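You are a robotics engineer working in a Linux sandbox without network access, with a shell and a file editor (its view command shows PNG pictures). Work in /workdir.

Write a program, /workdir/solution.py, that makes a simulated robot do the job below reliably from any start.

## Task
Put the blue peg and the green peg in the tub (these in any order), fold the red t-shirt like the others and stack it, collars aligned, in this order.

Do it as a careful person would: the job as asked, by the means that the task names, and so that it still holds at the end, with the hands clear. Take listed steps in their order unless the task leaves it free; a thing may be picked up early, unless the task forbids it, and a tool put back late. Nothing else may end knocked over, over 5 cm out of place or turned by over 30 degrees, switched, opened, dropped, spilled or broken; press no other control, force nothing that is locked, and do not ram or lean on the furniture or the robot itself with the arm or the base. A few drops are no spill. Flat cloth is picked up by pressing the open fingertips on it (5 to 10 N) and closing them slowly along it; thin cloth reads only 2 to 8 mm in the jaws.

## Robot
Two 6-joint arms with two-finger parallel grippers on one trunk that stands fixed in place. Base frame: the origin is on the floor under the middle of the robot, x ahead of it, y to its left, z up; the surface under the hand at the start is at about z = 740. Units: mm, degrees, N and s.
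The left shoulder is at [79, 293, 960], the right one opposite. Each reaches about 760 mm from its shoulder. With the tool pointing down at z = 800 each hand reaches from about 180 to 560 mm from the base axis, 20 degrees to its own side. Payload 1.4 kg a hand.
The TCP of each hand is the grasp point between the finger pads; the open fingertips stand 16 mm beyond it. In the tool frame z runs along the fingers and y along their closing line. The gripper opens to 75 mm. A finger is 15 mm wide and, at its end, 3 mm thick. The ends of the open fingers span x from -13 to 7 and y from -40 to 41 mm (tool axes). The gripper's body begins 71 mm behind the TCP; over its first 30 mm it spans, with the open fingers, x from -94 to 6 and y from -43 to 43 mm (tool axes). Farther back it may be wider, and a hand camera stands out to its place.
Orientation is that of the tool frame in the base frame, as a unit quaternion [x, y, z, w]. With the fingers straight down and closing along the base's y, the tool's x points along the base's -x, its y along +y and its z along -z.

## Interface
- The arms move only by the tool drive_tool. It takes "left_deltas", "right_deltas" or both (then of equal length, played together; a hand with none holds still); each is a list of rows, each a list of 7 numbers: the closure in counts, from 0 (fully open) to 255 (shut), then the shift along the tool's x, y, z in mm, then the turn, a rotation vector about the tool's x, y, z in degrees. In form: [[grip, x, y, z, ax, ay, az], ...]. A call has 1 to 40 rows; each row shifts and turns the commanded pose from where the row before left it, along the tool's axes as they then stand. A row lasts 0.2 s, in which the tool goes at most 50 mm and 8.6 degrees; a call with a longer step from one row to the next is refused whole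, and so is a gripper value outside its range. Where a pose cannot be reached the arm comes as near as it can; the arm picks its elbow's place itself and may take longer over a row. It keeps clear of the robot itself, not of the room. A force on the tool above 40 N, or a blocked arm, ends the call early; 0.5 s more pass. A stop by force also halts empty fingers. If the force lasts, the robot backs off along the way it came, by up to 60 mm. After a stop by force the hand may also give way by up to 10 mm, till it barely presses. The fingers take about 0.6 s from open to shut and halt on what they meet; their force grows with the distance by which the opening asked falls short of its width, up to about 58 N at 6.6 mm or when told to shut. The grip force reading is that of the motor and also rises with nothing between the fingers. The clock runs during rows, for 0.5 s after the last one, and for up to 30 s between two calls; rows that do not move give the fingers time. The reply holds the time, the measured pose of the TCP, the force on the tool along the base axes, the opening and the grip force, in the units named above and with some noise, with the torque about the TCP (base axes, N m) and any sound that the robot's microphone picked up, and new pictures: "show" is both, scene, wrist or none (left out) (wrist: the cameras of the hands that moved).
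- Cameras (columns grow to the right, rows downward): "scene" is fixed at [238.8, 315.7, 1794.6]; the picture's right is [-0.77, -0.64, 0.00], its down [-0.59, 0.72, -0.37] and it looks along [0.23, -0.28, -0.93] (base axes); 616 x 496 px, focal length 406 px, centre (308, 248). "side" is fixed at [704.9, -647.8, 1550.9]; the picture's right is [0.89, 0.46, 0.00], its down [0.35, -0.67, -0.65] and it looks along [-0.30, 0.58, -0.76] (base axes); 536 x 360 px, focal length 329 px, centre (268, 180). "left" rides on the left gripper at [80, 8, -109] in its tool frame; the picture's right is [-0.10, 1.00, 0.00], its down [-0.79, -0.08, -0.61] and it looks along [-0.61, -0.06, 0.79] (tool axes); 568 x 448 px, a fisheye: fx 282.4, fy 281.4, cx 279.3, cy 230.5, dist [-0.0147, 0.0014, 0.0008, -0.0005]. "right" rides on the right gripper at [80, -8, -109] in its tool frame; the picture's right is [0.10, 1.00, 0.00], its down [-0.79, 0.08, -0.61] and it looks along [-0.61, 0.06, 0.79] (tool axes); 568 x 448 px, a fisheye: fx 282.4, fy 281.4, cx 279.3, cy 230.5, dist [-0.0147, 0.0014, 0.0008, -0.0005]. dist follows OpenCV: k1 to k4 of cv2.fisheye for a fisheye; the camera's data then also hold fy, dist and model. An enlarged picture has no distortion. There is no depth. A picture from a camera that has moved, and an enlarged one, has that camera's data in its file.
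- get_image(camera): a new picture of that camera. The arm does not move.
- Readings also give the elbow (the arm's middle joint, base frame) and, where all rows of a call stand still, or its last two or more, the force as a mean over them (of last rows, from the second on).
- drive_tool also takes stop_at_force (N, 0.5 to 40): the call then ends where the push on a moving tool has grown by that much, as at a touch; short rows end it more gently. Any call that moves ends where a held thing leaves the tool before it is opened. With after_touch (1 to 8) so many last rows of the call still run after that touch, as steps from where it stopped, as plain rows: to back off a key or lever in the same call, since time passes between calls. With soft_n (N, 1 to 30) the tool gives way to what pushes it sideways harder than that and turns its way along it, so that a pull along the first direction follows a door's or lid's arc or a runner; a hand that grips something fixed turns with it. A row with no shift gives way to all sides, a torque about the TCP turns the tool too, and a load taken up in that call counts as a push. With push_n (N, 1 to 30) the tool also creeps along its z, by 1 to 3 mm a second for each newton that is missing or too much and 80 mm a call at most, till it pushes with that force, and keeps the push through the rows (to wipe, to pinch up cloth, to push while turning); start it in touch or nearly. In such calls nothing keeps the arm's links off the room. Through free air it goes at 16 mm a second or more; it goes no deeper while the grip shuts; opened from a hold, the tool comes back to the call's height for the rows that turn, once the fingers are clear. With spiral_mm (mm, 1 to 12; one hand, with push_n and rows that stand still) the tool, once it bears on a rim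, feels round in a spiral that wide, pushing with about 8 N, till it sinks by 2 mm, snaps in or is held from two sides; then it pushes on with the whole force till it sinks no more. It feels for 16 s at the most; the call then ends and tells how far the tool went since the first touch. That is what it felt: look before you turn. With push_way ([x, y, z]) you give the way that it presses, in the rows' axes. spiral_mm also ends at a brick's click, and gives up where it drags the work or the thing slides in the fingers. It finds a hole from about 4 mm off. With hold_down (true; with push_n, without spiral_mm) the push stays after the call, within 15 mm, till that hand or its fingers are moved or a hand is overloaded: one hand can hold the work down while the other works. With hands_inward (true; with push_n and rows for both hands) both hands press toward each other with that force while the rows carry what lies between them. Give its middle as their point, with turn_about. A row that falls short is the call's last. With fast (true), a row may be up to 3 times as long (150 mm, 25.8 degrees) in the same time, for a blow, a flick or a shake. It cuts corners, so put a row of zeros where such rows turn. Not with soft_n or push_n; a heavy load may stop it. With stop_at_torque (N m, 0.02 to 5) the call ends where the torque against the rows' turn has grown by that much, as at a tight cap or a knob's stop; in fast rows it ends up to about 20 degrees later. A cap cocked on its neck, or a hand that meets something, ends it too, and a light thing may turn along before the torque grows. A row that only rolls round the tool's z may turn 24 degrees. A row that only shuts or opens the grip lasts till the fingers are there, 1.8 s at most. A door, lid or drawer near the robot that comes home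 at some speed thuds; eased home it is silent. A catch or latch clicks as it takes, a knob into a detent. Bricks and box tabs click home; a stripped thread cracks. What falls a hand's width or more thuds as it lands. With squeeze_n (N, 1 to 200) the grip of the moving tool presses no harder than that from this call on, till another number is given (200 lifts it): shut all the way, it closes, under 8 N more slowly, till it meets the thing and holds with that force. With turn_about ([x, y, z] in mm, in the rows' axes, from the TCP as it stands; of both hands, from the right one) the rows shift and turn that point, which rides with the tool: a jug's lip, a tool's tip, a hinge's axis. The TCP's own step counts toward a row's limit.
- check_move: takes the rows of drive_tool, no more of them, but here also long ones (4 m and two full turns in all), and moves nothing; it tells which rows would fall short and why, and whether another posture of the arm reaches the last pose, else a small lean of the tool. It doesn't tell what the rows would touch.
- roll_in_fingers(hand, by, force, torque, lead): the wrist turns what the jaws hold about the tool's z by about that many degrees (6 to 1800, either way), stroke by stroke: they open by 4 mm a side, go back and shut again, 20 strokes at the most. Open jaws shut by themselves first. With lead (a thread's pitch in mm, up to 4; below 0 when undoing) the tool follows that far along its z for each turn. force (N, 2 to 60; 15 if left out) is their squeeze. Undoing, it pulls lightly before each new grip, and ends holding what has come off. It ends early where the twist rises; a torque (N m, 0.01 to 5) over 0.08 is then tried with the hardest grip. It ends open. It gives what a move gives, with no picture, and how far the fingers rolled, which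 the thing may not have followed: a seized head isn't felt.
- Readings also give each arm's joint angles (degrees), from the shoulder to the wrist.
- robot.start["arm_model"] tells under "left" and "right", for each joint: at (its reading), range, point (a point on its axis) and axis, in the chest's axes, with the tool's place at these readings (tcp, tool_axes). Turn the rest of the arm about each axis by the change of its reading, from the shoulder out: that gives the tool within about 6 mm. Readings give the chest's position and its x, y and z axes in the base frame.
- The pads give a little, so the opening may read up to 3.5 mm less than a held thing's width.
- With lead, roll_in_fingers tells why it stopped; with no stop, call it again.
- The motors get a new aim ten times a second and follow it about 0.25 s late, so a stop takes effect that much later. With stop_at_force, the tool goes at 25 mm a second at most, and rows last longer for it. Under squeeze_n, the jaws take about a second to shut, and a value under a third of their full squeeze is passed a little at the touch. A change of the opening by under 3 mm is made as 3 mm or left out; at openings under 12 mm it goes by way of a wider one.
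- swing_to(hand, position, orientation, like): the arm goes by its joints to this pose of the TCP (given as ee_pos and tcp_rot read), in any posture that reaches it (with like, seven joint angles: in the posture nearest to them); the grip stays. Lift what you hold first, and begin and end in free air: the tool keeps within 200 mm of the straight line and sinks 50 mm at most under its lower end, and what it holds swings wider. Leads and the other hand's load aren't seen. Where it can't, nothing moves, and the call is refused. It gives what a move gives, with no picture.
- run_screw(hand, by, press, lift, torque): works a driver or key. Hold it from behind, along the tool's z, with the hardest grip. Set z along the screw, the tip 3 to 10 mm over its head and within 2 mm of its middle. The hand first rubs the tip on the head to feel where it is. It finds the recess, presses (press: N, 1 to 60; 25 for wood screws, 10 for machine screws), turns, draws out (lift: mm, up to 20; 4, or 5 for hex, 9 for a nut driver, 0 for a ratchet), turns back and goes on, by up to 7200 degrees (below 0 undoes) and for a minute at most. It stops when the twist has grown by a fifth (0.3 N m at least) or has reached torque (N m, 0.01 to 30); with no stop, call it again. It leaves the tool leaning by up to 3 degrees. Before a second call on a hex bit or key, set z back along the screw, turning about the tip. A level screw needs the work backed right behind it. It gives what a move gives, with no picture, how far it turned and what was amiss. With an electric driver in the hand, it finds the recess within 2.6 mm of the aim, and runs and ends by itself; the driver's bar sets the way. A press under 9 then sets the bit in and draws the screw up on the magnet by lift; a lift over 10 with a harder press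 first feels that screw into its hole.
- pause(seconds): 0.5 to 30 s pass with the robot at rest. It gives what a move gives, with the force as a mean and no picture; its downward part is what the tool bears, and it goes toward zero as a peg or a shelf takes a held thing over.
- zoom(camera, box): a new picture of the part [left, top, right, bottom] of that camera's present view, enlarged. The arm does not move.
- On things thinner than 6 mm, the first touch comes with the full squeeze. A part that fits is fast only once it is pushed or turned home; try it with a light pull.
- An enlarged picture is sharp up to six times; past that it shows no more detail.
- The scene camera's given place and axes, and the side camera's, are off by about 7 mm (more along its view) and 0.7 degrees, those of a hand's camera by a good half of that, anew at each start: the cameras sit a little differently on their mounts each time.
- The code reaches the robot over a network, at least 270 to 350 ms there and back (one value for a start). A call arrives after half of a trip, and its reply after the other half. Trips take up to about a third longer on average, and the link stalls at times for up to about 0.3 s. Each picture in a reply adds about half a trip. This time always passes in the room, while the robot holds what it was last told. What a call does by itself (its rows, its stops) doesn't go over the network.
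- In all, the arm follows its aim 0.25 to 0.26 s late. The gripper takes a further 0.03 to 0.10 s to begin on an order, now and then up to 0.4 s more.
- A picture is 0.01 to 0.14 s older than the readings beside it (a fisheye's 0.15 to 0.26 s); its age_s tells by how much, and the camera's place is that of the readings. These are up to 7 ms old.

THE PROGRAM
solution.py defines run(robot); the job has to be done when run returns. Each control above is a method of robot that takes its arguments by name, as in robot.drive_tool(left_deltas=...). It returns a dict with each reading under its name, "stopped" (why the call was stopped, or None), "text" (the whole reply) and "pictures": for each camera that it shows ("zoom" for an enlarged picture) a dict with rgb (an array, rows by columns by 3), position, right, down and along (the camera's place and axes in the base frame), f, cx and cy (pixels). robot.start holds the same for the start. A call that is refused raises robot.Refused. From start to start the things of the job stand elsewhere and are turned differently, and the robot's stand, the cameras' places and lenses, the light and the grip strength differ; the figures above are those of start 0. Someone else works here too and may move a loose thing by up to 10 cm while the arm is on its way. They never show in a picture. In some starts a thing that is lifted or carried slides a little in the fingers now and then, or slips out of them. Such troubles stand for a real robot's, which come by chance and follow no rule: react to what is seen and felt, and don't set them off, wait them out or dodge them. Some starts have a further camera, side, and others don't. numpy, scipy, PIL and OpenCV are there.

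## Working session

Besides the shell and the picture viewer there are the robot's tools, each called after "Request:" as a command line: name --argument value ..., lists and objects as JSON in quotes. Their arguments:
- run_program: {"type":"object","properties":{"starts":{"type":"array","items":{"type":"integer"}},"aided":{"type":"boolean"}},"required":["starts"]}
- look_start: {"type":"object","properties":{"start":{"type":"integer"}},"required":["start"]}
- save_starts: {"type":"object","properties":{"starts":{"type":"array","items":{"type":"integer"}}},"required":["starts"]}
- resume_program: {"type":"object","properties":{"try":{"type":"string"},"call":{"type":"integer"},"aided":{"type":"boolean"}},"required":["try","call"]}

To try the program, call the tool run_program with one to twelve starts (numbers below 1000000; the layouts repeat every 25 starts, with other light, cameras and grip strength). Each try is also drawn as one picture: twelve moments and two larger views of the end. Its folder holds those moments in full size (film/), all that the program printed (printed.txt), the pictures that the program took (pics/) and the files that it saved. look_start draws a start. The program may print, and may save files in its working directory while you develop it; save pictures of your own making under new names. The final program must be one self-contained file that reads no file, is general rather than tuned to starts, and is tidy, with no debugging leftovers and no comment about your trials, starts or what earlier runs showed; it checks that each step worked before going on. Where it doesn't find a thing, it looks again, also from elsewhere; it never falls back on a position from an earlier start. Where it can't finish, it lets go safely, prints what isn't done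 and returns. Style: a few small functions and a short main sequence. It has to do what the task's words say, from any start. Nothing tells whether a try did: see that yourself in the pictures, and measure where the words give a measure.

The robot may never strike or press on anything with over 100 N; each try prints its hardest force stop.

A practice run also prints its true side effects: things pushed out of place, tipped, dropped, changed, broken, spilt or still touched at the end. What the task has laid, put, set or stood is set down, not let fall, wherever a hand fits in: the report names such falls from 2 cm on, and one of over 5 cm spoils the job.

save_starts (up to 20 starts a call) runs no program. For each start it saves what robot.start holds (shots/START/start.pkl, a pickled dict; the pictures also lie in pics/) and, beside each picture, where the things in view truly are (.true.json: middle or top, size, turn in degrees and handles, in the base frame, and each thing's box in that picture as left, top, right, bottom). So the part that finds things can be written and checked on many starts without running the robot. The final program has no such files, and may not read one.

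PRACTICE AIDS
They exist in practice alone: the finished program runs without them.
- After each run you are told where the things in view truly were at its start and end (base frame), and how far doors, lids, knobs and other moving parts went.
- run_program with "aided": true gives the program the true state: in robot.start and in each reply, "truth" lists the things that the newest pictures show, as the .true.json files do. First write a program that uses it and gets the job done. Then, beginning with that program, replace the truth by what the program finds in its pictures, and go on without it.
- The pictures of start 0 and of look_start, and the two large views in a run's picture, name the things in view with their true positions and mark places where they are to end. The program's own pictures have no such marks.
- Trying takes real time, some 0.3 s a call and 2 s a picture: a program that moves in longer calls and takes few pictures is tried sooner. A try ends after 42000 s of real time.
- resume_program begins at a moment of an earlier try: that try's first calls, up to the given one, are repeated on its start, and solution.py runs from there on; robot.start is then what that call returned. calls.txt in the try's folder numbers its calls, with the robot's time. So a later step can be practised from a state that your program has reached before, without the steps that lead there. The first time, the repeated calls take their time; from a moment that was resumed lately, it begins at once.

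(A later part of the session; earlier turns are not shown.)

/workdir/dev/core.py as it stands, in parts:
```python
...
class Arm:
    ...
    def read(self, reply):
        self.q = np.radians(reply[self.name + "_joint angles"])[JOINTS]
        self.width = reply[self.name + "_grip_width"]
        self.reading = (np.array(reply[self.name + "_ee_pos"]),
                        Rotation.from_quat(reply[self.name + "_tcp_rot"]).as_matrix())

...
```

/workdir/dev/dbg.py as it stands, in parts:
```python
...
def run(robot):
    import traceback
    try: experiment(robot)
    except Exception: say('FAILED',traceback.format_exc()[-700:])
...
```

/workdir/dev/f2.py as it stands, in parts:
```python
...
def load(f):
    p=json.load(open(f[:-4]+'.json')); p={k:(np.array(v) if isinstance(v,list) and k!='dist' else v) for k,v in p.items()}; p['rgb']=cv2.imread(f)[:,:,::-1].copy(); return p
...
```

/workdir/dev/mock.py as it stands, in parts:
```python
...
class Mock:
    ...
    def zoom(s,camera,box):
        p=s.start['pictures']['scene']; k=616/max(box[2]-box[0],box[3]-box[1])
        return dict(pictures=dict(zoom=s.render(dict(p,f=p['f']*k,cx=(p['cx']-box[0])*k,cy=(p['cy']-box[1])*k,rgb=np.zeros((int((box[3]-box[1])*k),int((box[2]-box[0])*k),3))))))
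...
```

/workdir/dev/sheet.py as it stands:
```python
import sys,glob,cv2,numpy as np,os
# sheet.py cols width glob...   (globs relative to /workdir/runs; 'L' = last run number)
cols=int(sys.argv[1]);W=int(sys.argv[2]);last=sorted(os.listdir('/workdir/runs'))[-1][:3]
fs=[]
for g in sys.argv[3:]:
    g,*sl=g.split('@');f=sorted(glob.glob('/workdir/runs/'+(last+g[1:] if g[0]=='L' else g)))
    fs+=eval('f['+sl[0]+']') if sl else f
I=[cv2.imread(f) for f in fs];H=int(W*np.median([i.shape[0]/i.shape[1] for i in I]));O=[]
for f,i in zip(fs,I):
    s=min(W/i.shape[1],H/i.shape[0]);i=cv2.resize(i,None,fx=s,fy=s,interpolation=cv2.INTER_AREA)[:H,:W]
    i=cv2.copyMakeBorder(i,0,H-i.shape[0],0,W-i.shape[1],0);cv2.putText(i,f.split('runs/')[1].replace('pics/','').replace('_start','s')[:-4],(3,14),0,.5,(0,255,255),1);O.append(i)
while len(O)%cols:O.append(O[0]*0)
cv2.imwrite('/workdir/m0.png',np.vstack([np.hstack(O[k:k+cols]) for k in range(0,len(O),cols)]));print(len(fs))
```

View /workdir/m0.png

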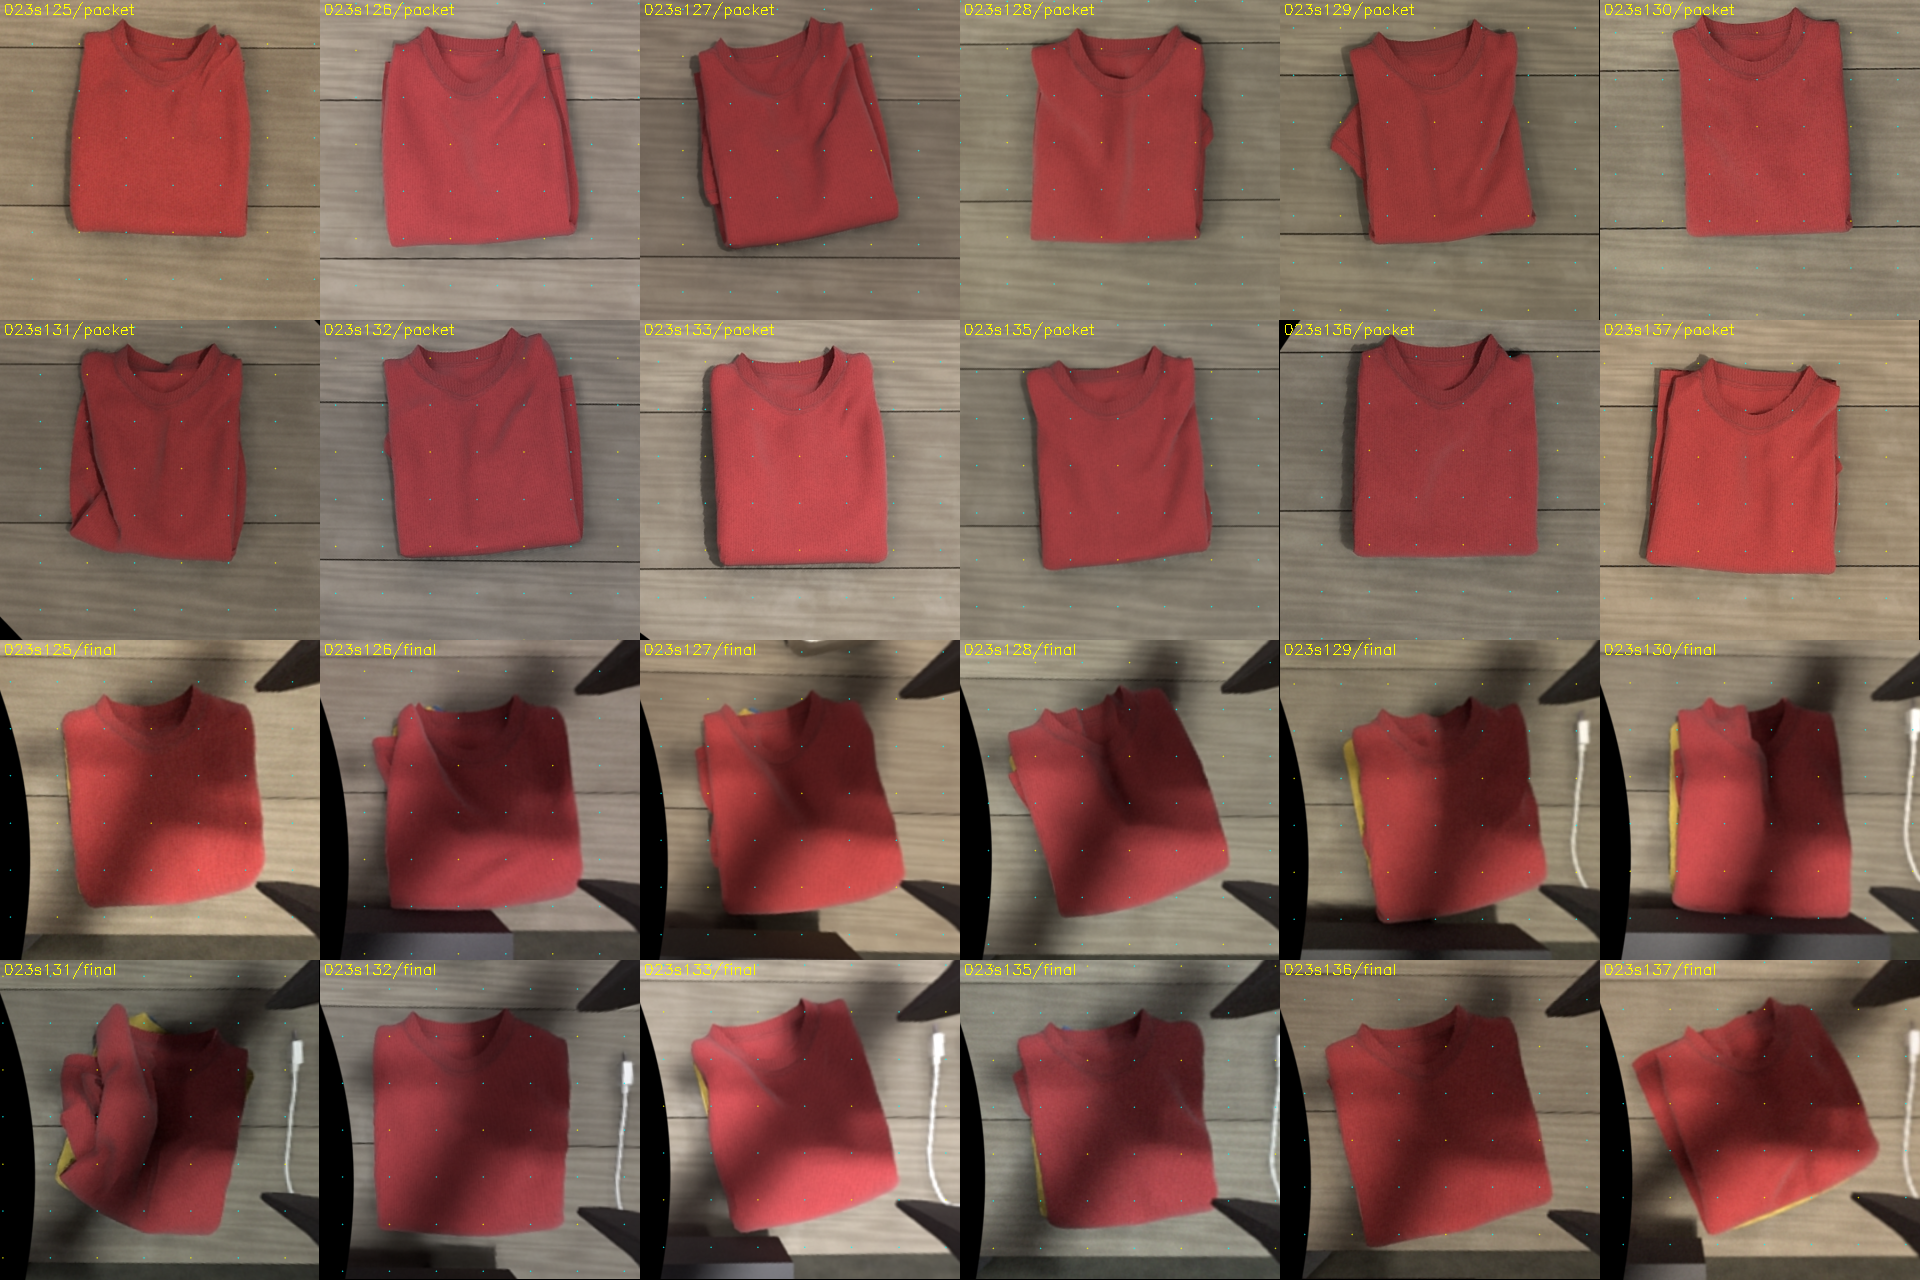

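```bash
cd /workdir/runs; grep -B7 -A3 "TROUBLE" 023_start130/log.txt | cut -c1-190 | head -30; grep -B5 "TROUBLE" 023_start137/log.txt | cut -c1-190 | head -30; grep -n "" 023_start131/calls.txt | sed -n '136,160p' | cut -c1-120; cat /workdir/dev/mock.py | head -70
```

```text
[  287]   89.0 take_peg r goal [409.6  -3.2 751. ] off [-1.2 -1.1 -0.9] rot [ 0.1  0.4 -0.2] F [ 0.7  1.7 -1.1] w 16.9 
[  295]   90.5 take_peg r goal [409.6  -3.4 820. ] off [ 0.8 -0.3 -2.5] rot [-0.2 -0.2 -0. ] F [ 0.2 -0.4 -2.4] w 16.9 
[  301]   93.2 put_in_tub r goal [ 458.1 -261.2  850. ] off [-0.9 -2.5 -3.2] rot [0.5 0.5 0.9] F [-2.3 -1.1 -2.1] w 16.9 
[  311]   97.4 put_in_tub r goal [ 573.5 -259.2  840. ] off [ 0.8 -1.   4.2] rot [ 0.4  0.1 -0. ] F [-1.2 -0.1  1. ] w 16.9 
[  311] tub 0.46471405
[  311] TUB [ 578. -242.] -81 was [ 574. -250.] -78 tip [ 573.5 -259.2  749.7] [ 0.  0. -1.]
[  312]   97.4 set_down r goal [ 573.5 -259.2  840. ] off [ 0.8 -1.   4.2] rot [ 0.4  0.1 -0. ] F [-1.2 -0.1  1. ] w 16.9 
[  312] TROUBLE the right hand cannot reach [ 574. -257.  839.]
[  324]  102.9 let_go_safely r goal [ 573.5 -259.2  750. ] off [0.  0.2 2.4] rot [0.4 0.  0.5] F [-0.4 -0.7  2.2] w 16.9 
[  329]  105.1 let_go_safely r goal [ 573.5 -259.2  750. ] off [0.2 0.4 2. ] rot [-0.1 -0.  -0.4] F [-8.4 -0.7  0.8] w 33.8 
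[  331]  106.3 let_go_safely r goal [ 573.5 -259.2  770. ] off [-1.1  0.2 -3.9] rot [-0.2  0.   0.2] F [ 1.2 -0.1 -2.5] w 33.8 
--
[  518]  159.1 take_peg r goal [412.6   1.7 751.7] off [1.6 2.3 2.1] rot [ 0.  -0.3 -0.3] F [3.1 2.1 0.6] w 16.1 
[  535]  160.7 take_peg r goal [412.4   1.7 820. ] off [ 2.1  1.2 -2.1] rot [ 0.  -0.3 -0.3] F [ 0.   0.4 -1.7] w 16.1 
[  544]  163.5 put_in_tub r goal [ 458.3 -262.8  850. ] off [ 0.9 -1.6 -2.7] rot [0.6 0.3 1. ] F [-0.7 -0.8 -2.5] w 16.1 
[  557]  167.9 put_in_tub r goal [ 571.9 -254.1  840. ] off [ 1.  -2.   2.4] rot [0.3 0.2 0.1] F [-7.8 -2.3 -0.3] w 16.1 
[  557] tub 0.48703778
[  557] TUB [ 576. -244.] -78 was [ 574. -252.] -78 tip [ 571.9 -254.1  761.7] [ 0.  0. -1.]
[  557]  167.9 set_down r goal [ 571.9 -254.1  840. ] off [ 1.  -2.   2.4] rot [0.3 0.2 0.1] F [-7.8 -2.3 -0.3] w 16.1 
[  557] TROUBLE the right hand cannot reach [ 572. -253.  838.]
[  576]  174.3 let_go_safely r goal [ 571.9 -254.1  750. ] off [ 0.9 -0.8 14.6] rot [0.2 0.1 0.5] F [ 3.6  2.1 10.2] w 16.1 
[  582]  176.2 let_go_safely r goal [ 571.9 -254.1  750. ] off [ 0.4 -0.6 -1.8] rot [ 0.   0.1 -0.3] F [-2.  -0.5  2. ] w 34.1 
[  585]  177.5 let_go_safely r goal [ 571.9 -254.1  770. ] off [ 1.  -0.5 -5.5] rot [-0.2  0.1  0.1] F [ 0.3  0.1 -3.5] w 34.1 
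[  126]   54.8 take_peg l goal [472.4 261.2 825. ] off [-0.9 -2.7 -0.9] rot [ 0.2  0.5 -0. ] F [-1.4 -0.5  0.9] w 48.9 
[  126] peg blue [468.7 261.1] 59 was [472.4 261.2] 59
[  132]   57.2 touch_down l goal [468.7 261.1 742. ] off [-4.5  0.4 -5.5] rot [-0.7 -0.  -0. ] F [ 1.1 -1.2  6.7] w 48.9 
[  142]   62.0 take_peg l goal [471.  260.9 736.5] off [-1.   0.   1.2] rot [-0.1  0.1 -0.1] F [-3.3 -0.2  1.8] w 0.0 
[  145]   63.9 take_peg l goal [468.7 261.1 820. ] off [ 0.2 -0.5 -1.6] rot [ 0.   0.1 -0.1] F [-0.5 -0.4 -2.1] w 0.0 
[  145] TROUBLE the peg is not in the jaws
--
[  374]  116.5 put_in_tub r goal [ 454.9 -363.5  850. ] off [-2.  -2.  -0.2] rot [ 0.8 -0.   0.1] F [-7.   1.1 -0.6] w 17.8 
[  387]  121.1 put_in_tub r goal [ 643.8 -401.9  840. ] off [0.7 1.6 0. ] rot [ 0.3 -0.2 -0.1] F [-10.5   1.2  -0.7] w 17.8 
[  387] tub 0.511805
[  387] TUB [ 630. -398.] -108 was [ 632. -392.] -108 tip [ 643.8 -401.9  756.1] [ 0.3 -0.1 -0.9]
[  388]  121.1 set_down r goal [ 643.8 -401.9  840. ] off [0.7 1.6 0. ] rot [ 0.3 -0.2 -0.1] F [-10.5   1.2  -0.7] w 17.8 
[  388] TROUBLE the right hand cannot reach [ 644. -401.  838.]
--
[  693]  187.2 put_in_tub r goal [ 454.9 -363.5  850. ] off [-2.7 -2.  -0. ] rot [ 0.9 -0.2  0.4] F [-7.5  1.  -0.5] w 17.6 
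[  708]  192.1 put_in_tub r goal [ 641.  -389.9  840. ] off [ 2.6 -3.2  1. ] rot [-0.6 -0.2  0.3] F [-3.   0.2  1.2] w 17.6 
[  708] tub 0.41325587
[  708] TUB [ 634. -388.] -111 was [ 632. -392.] -108 tip [ 641.  -389.9  767.3] [ 0.3 -0.  -1. ]
[  709]  192.1 set_down r goal [ 641.  -389.9  840. ] off [ 2.6 -3.2  1. ] rot [-0.6 -0.2  0.3] F [-3.   0.2  1.2] w 17.6 
[  709] TROUBLE the right hand cannot reach [ 642. -390.  838.]
136:136 325.4 s swing_to
137:137 327.6 s swing_to
138:138 328.0 s zoom
139:139 329.8 s swing_to
140:140 333.1 s drive_tool
141:141 334.9 s swing_to
142:142 335.3 s zoom
143:143 335.8 s get_image
144:144 336.4 s zoom
145:145 342.7 s swing_to
146:146 344.9 s swing_to
147:147 349.0 s drive_tool
148:148 351.2 s drive_tool
149:149 354.9 s drive_tool
150:150 357.9 s drive_tool
151:151 366.2 s drive_tool
152:152 366.9 s zoom
153:153 372.0 s drive_tool
154:154 372.7 s zoom
155:155 374.6 s drive_tool
156:156 376.1 s drive_tool
157:157 379.6 s drive_tool
158:158 380.9 s drive_tool
159:159 384.6 s drive_tool
160:160 386.5 s drive_tool
import sys,os,pickle,json,importlib.util,traceback,copy
import numpy as np,cv2
from scipy.spatial.transform import Rotation
def load_solution():
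    sp=importlib.util.spec_from_file_location('sol','/workdir/solution.py'); S=importlib.util.module_from_spec(sp); sp.loader.exec_module(S); return S
FLAT=np.array([(0,55),(22,125),(35,165),(111,256),(199,200),(185,164),(443,163)],float)
def side_poly(stage):
    return [FLAT,np.array([(0,55),(22,125),(100,196),(160,232),(220,170),(280,105),(340,88),(443,80)]),np.array([(0,55),(22,96),(160,90),(443,79)])][stage]
YEL=np.array([(100,0),(112,50),(92,92),(-110,85)],float); YEL=np.r_[YEL,YEL[:0:-1]*[1,-1]]
class Mock:
    class Refused(Exception): pass
    def __init__(s,S,n,shirt=None,pile=None):
        s.S=S; s.start=pickle.load(open(f'/workdir/shots/{n}/start.pkl','rb')); s.arms={k:S.Arm(k,s.start) for k in S.SIDE}
        s.cmd={k:a.reading for k,a in s.arms.items()}; s.w=dict(left=75.,right=75.); s.t=0; s.shirt=shirt; s.pile=pile; s.stage={1:0,-1:0}; s.poly=None; s.warn=set(); s.cache={}
        s.mount={}
        for k,a in s.arms.items():
            p=s.start['pictures'][k]; t,R=a.reading; s.mount[k]=(R.T@(p['position']-t),{x:R.T@np.array(p[x]) for x in('right','down','along')})
    def polygon(s):
        if s.poly is not None: return s.poly
        return s.shirt.origin+np.r_[[[12,0]],side_poly(s.stage[1]),side_poly(s.stage[-1])[::-1]*[1,-1]]@s.shirt.axes
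    def render(s,p):
        S=s.S; im=np.zeros(p['rgb'].shape,np.uint8); im[:]=(140,128,112)
        for poly,z,c in ((s.pile.origin+YEL@s.pile.axes,774,(220,190,60)),(s.polygon(),getattr(s,'z',744),(170,55,60))):
            d=np.concatenate([np.linspace(a,b,30) for a,b in zip(poly,np.roll(poly,-1,0))]); cv2.fillPoly(im,[np.clip(S.project(p,np.c_[d,np.full(len(d),z)]),-5000,5000).round().astype(np.int32)],c)
        return dict(p,rgb=im)
    def reply(s,show=None,hands=()):
        r=dict(stopped=None,text='',time_s=s.t,pictures={})
        for k,a in s.arms.items():
            t,R=a.chain(a.q)[:2]; j=np.zeros(7); j[s.S.JOINTS]=np.degrees(a.q)
            r.update({k+'_joint angles':j,k+'_grip_width':s.w[k],k+'_ee_pos':t,k+'_tcp_rot':Rotation.from_matrix(R).as_quat(),k+'_wrist_force':[0,0,0]})
            if show and k in hands: r['pictures'][k]=s.render(dict(s.start['pictures'][k],position=t+R@s.mount[k][0],**{x:R@v for x,v in s.mount[k][1].items()}))
        return r
    def goto(s,k,t,R,seed):
        a=s.arms[k]; s.cmd[k]=(t,R); a.q,miss=a.inverse(t+R@s.S.FINGERTIP,R,a.q if seed else None); tip=t+R@s.S.FINGERTIP; cam=tip+R@[80,0,-125]
        who=[f.name for f in traceback.extract_stack() if f.filename.endswith('solution.py') and f.name not in('play','move','_logged','together','peek','swing')][-2:]
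        if miss>2: s.warn.add(f'{k} miss {who}')
        if abs(cam[1])<450 and cam[0]<184 and cam[2]<885: s.warn.add(f'{k} camera {who}')
        if abs(tip[1])<450 and tip[2]<850 and tip[0]<170+60*abs(R[0,1])**.5: s.warn.add(f'{k} tip {who}')
    def drive_tool(s,left_deltas=None,right_deltas=None,show=None,**o):
        hands=[]
        for k,rows in (('left',left_deltas),('right',right_deltas)):
            if not rows: continue
            hands.append(k); assert len(rows)<=40
            for g,*d in rows:
                assert np.linalg.norm(d[:3])<=50 and np.linalg.norm(d[3:])<=8.6 and 0<=g<=255
                t,R=s.cmd[k]; s.goto(k,t+R@d[:3],R@s.S.spin(np.radians(d[3:])),True); s.w[k]=max(7,75*(1-g/255))
        s.t+=0.8+0.2*len(left_deltas or right_deltas); return s.reply(show,hands)
    def swing_to(s,hand,position,orientation):
        s.goto(hand,np.array(position),Rotation.from_quat(orientation).as_matrix(),False); s.t+=2; return s.reply()
    def zoom(s,camera,box):
        p=s.start['pictures']['scene']; k=616/max(box[2]-box[0],box[3]-box[1])
        return dict(pictures=dict(zoom=s.render(dict(p,f=p['f']*k,cx=(p['cx']-box[0])*k,cy=(p['cy']-box[1])*k,rgb=np.zeros((int((box[3]-box[1])*k),int((box[2]-box[0])*k),3))))))
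def trial(n,shirt,pile):
    S=load_solution(); S.FRICTION_LAG*=0; S.LAG_PER_REACH*=0; S.STEADY_SAG*=0; S.STIFFNESS*=1e6
    m=Mock(S,n,S.Frame(shirt[:2],shirt[2]),S.Frame(pile[:2],pile[2])); log=[]
    S.say=lambda *a: log.append(' '.join(map(str,a))); S.truth=S.say_picture=S.dump=S.side_view=lambda *a,**k:None
    if hasattr(S,'_move'): S.Rig.move=S._move
    def after(name,fn):
        f=getattr(S,name)
        def g(*a,**k): r=f(*a,**k); fn(*a); return r
        setattr(S,name,g)
    def hem(rig,sh,side,*a): m.stage[side]=1; m.shirt.origin[0]+=6
    def slv(rig,sh,side,*a): m.stage[side]=2
    after('fold_hem',hem); after('fold_sleeve',slv)
    td=S.Rig.touch_down
    def touch(rig,stage):
        who=[f.name for f in traceback.extract_stack()]
        if 'slide_into_reach' in who: m.shirt.origin[0]=S.COLLAR_X+abs(m.shirt.yaw)-np.clip(abs(m.shirt.world(445,0)[1])-55,0,45)/3
        if 'fold_collar' in who: m.poly=m.shirt.origin+np.array([(50,90),(262,85),(262,-85),(50,-90)])@m.shirt.axes
        return td(rig,stage)
```

```bash
cd /workdir/dev; python3 - <<'E'
import pickle,numpy as np,glob,json
s=pickle.load(open('/workdir/shots/0/start.pkl','rb'));print(s['arm_model']['right']['range'])
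for n in (125,126,127,128,130,133,136):
    fs=sorted(glob.glob(f'/workdir/runs/023_start{n}/pics/*_zoom.png'));print(n,[f[-12:-9] for f in fs[-8:]])
E
python3 sheet.py 6 320 '023_start125/pics/*zoom.png@-4:-1' '023_start126/pics/*zoom.png@-4:-1' '023_start128/pics/*zoom.png@-4:-1' '023_start130/pics/*zoom.png@-3:' '023_start133/pics/*zoom.png@-4:-1' '023_start136/pics/*zoom.png@-4:-1'
```

```text
[[-148.0, 173.0], [-88.0, 118.0], [0.0, 0.0], [2.0, 175.0], [-88.0, 88.0], [2.0, 178.0], [-118.0, 118.0]]
125 ['156', '163', '167', '169', '178', '180', '194', '212']
126 ['169', '176', '180', '182', '191', '193', '206', '217']
127 ['184', '190', '195', '197', '206', '208', '221', '239']
128 ['156', '163', '167', '169', '178', '180', '193', '211']
130 ['166', '176', '182', '187', '189', '198', '200', '213']
133 ['165', '171', '176', '178', '187', '189', '202', '220']
136 ['167', '173', '178', '180', '189', '191', '204', '222']
18
```

View /workdir/m0.png

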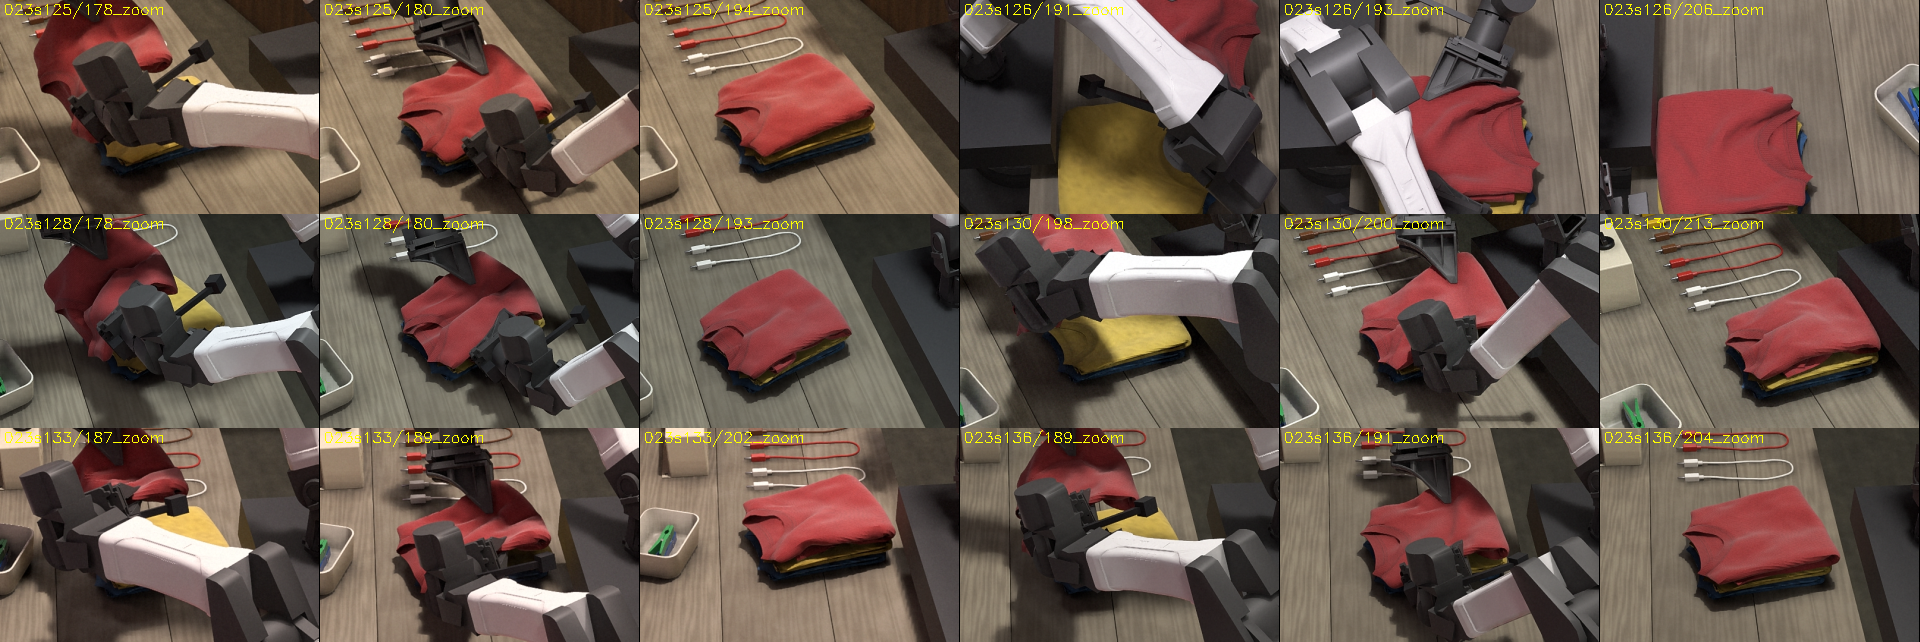

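```bash
cd /workdir/dev; python3 - <<'E'
import glob,json,subprocess,re
fs=[]
for n in (125,126,127,128,129,130,131,132,133,135,136,137):
    d=f'/workdir/runs/023_start{n}'
    log=open(d+'/log.txt').read().split('\n'); i=[k for k,l in enumerate(log) if 'hem seen' in l][0]
    t=float(log[i-1].split(']')[1].split()[0])
    c=[l.split() for l in open(d+'/calls.txt')]; k=[x[0] for x in c if x[3]=='zoom' and float(x[1])>=t][0]
    g=sorted(glob.glob(d+'/pics/*zoom.png'),key=lambda f:abs(int(f[-12:-9])-int(k)))[0]; fs.append(g.split('runs/')[1])
print(fs)
subprocess.run(['python3','sheet.py','4','440',*fs])
E
```

```text
12
['023_start125/pics/125_zoom.png', '023_start126/pics/135_zoom.png', '023_start127/pics/144_zoom.png', '023_start128/pics/125_zoom.png', '023_start129/pics/134_zoom.png', '023_start130/pics/145_zoom.png', '023_start131/pics/135_zoom.png', '023_start132/pics/140_zoom.png', '023_start133/pics/135_zoom.png', '023_start135/pics/138_zoom.png', '023_start136/pics/136_zoom.png', '023_start137/pics/156_zoom.png']
```

View /workdir/m0.png

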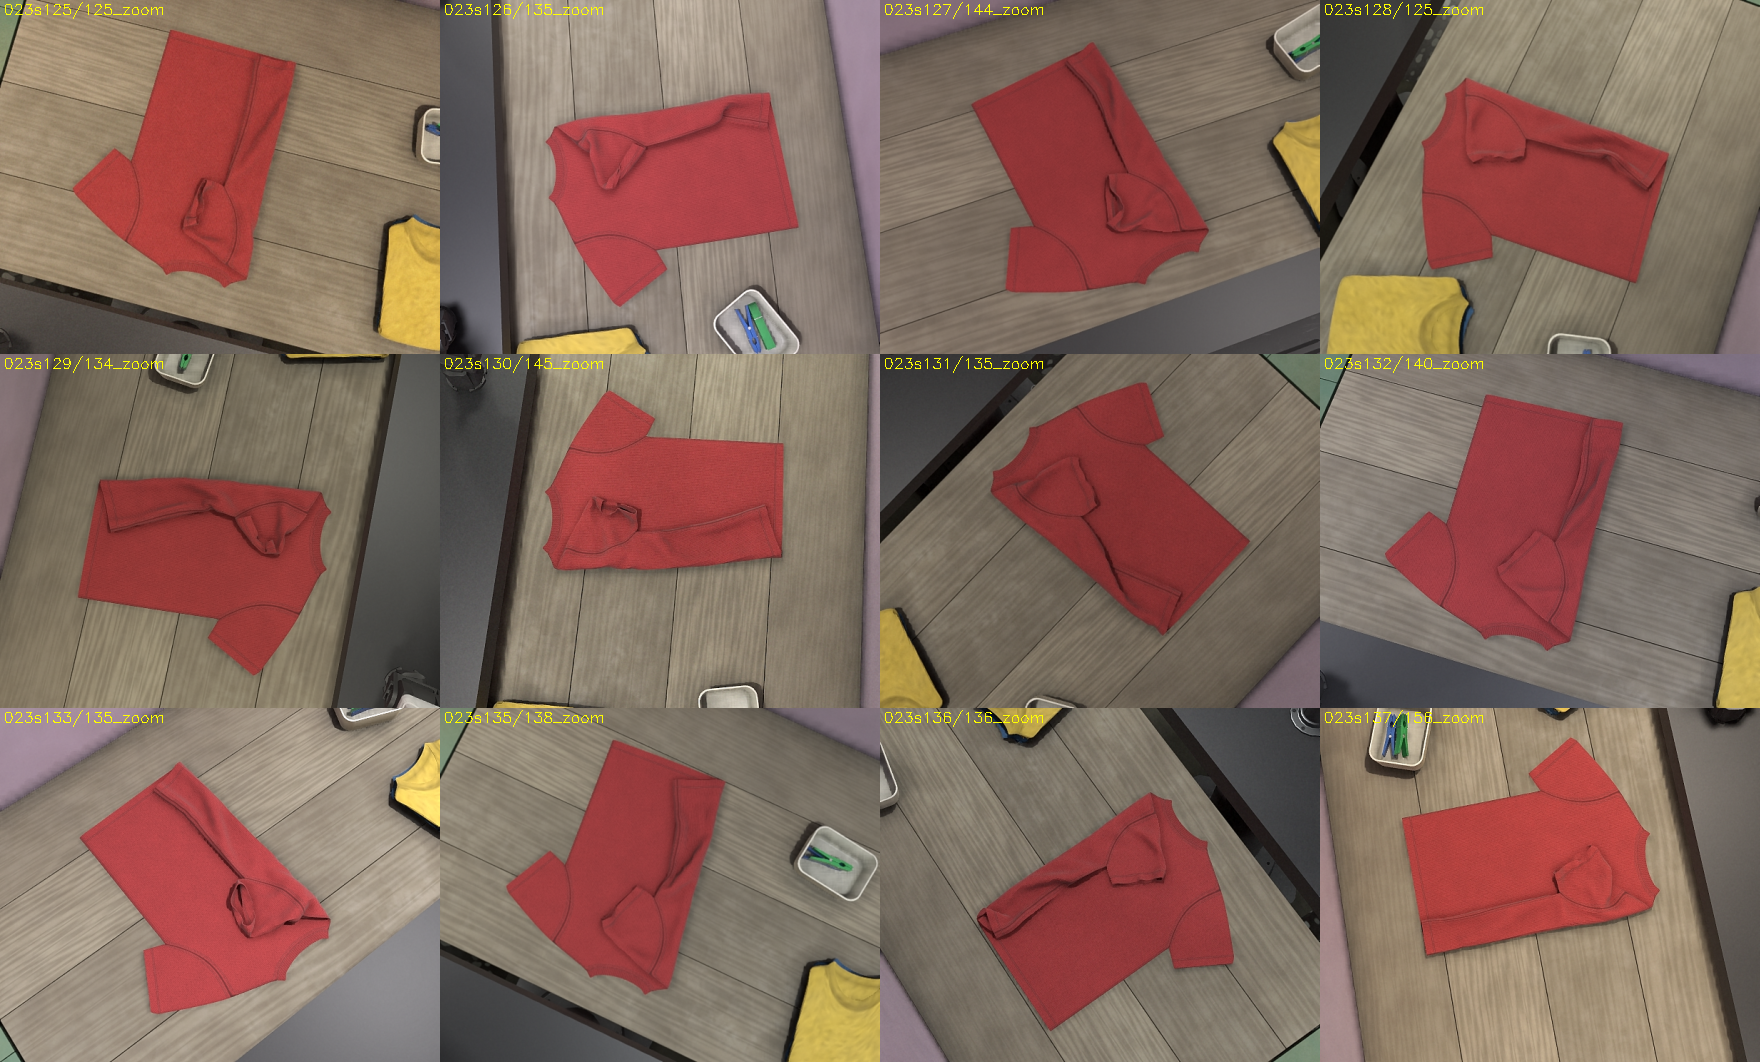

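```bash
cd /workdir/dev; A=""; for n in 125 126 127 128 131 132 133 135 136 137; do A="$A 023_start$n/pics/*zoom.png@-8:-7"; done; set -f; python3 sheet.py 4 440 $A '023_start129/pics/*zoom.png@-7:-6' '023_start130/pics/*zoom.png@-7:-6'
```

```text
12
```

View /workdir/m0.png

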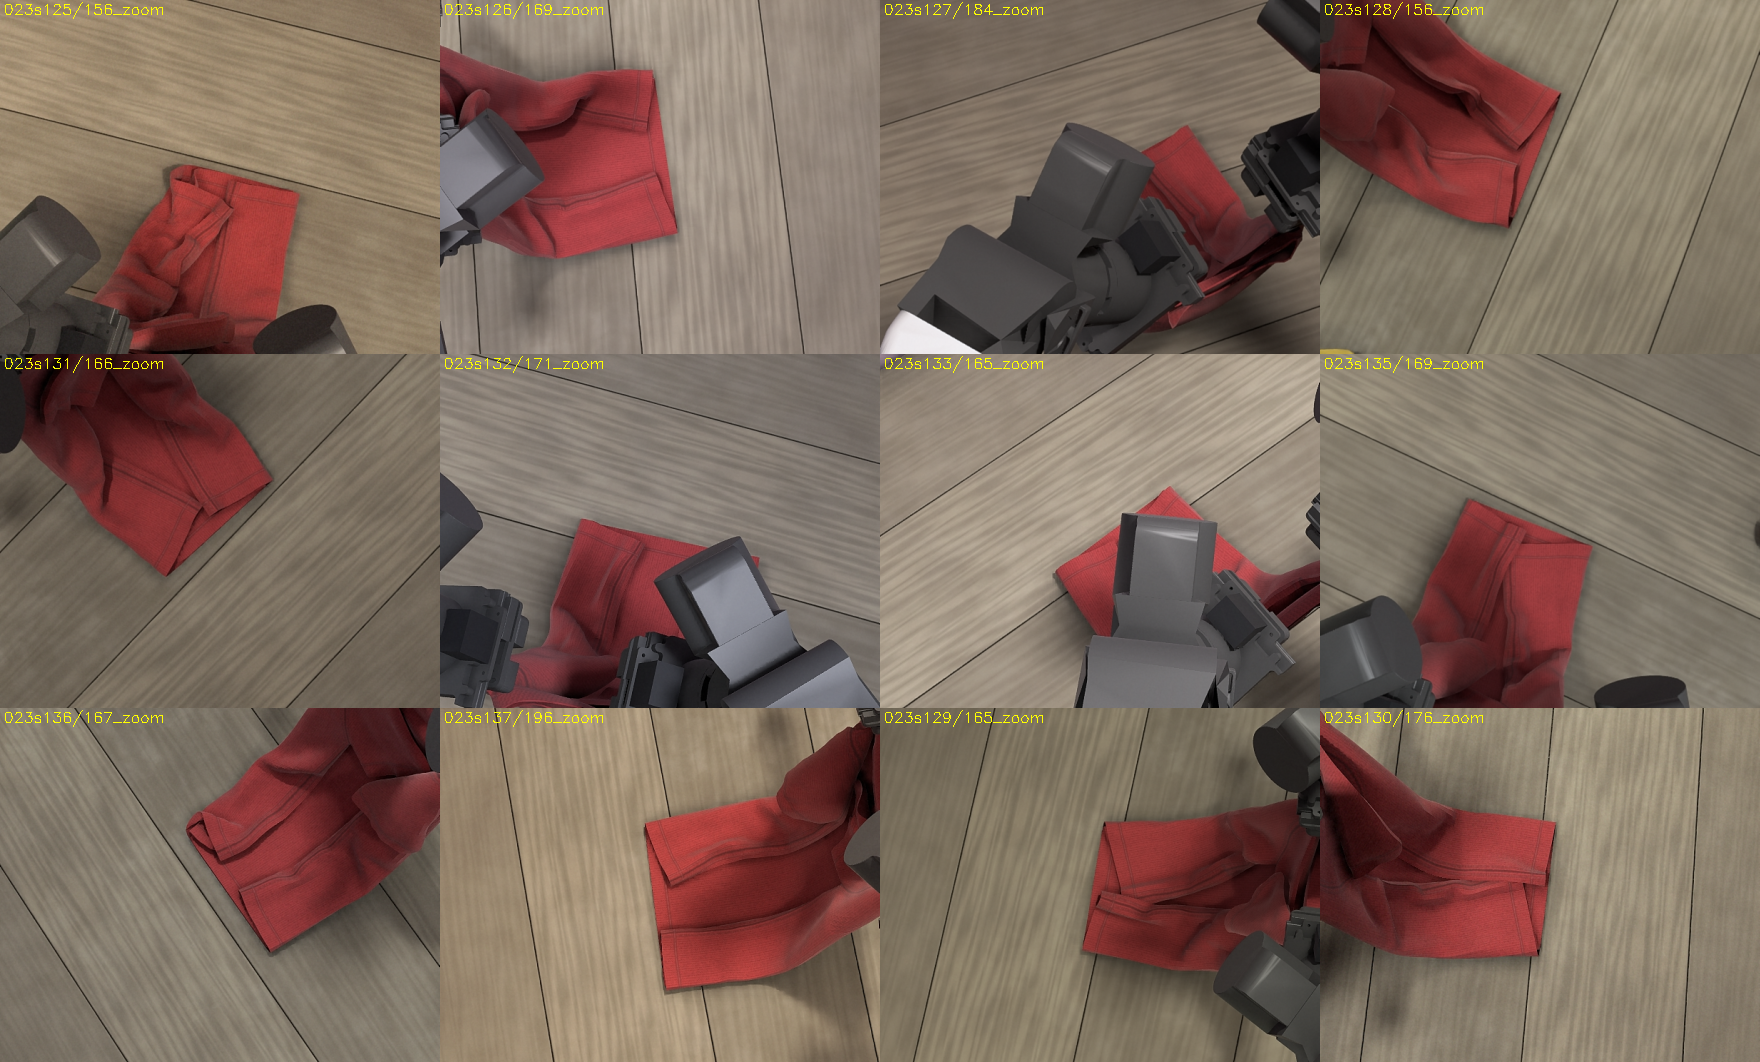

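```bash
cd /workdir/runs; for n in 126 129 130; do sed -n '/RESULT/,$p' 023_start$n/log.txt | grep -E "pat|touch|TEXT" | cut -c9-260 | head -7; echo; done; grep PILES= -A2 /workdir/dev/mock.py | head -3; sed -n '70,110p' /workdir/dev/mock.py
```

```text
 397.0 pat r goal [ 227.6 -381.2  854. ] off [-0.6  2.   0.9] rot [-0.8  0.2  0.7] F [ 3.6 -1.9 -0.1] w 56.1 
 399.2 touch_down r goal [ 227.6 -381.2  794. ] off [-1.3  0.9 -1.4] rot [-0.1 -0.1 -0.5] F [-0.5  0.1  5.2] w 56.1 
 401.2 pat r goal [ 227.6 -381.2  854. ] off [-1.3  1.3  2.1] rot [-0.1  0.1 -0.1] F [-0.3 -0.1 -2.6] w 56.1 
 402.7 pat r goal [ 228.8 -465.1  854. ] off [ 0.8 -1.3  0.9] rot [ 0.7 -0.5  0.7] F [-2.9  2.8 -1. ] w 56.1 
 404.9 touch_down r goal [ 228.8 -465.1  794. ] off [-1.5  0.4 -1.1] rot [-0.1  0.3 -0.5] F [ 0.1 -0.2  5.5] w 56.1 
 406.7 pat r goal [ 228.8 -465.1  854. ] off [ 1.5 -1.5  0.9] rot [ 0.4 -0.4  0.2] F [ 0.5  0.5 -2.6] w 56.1 

 395.9 pat r goal [ 185.4 -329.8  854. ] off [-1.5  1.   1.1] rot [-0.5 -0.2  0.9] F [ 1.1 -1.8  1.1] w 55.6 
 398.2 touch_down r goal [ 185.4 -329.8  794. ] off [-1.7 -0.4 -1.9] rot [-0.1  0.2 -0.1] F [-1.  -1.4  3.7] w 55.5 
 400.7 pat r goal [ 185.6 -330.2  816.4] off [0. 0. 0.] rot [0. 0. 0.] F [-0.6  1.   0.1] w 55.6 
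h>.Trouble: a hand fell short of its way

 399.6 pat r goal [ 223.7 -303.5  864.8] off [0. 0. 0.] rot [0. 0. 0.] F [ 0.1 -0.4  0.2] w 59.0 
h>.Trouble: a hand fell short of its way

PILES=[(339,-402,4),(276,-421,-1),(298,-392,3),(355,-392,20),(289,-352,10),(272,-333,-2),(347,-464,-20),(319,-392,0),(291,-449,12),(311,-453,-2),(342,-431,6),(327,-391,11),(290,-488,23)]
if __name__=='__main__':
    import re; os.chdir('/tmp')
        return td(rig,stage)
    S.Rig.touch_down=touch
    def col(*a): m.poly=m.shirt.world(170,0)+YEL@m.shirt.axes*1.03; m.z=754
    def stk(*a): m.poly=m.pile.origin+YEL@m.pile.axes*1.03; m.z=794
    after('fold_collar',col); after('stack',stk)
    rig=S.Rig(m); S.P.update(S.VARIANTS.get(n,{}) if isinstance(getattr(S,'VARIANTS',0),dict) else {})
    try: S.fold_and_stack(rig)
    except Exception: log.append('FAILED '+traceback.format_exc()[-500:])
    return log,m.warn
PILES=[(339,-402,4),(276,-421,-1),(298,-392,3),(355,-392,20),(289,-352,10),(272,-333,-2),(347,-464,-20),(319,-392,0),(291,-449,12),(311,-453,-2),(342,-431,6),(327,-391,11),(290,-488,23)]
if __name__=='__main__':
    import re; os.chdir('/tmp')
    for n in map(int,sys.argv[2:] or range(13)):
        T={t['name']:t for t in json.load(open(f'/workdir/shots/{n}/pics/000_scene.true.json'))['things']}['red t-shirt']
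        nk=np.array(T['neck'][:2]); h=np.array(T['own_corners'])[:2,:2].mean(0); yaw=np.degrees(np.arctan2(*(h-nk)[::-1]))
        sh=eval(os.environ['SH']) if 'SH' in os.environ else (nk[0]-12,nk[1],yaw)
        log,warn=trial(n,sh,eval(os.environ['PI']) if 'PI' in os.environ else PILES[n]); print('==',n,warn or '')
        for l in log:
            if re.search(sys.argv[1],l): print('  ',l)
```

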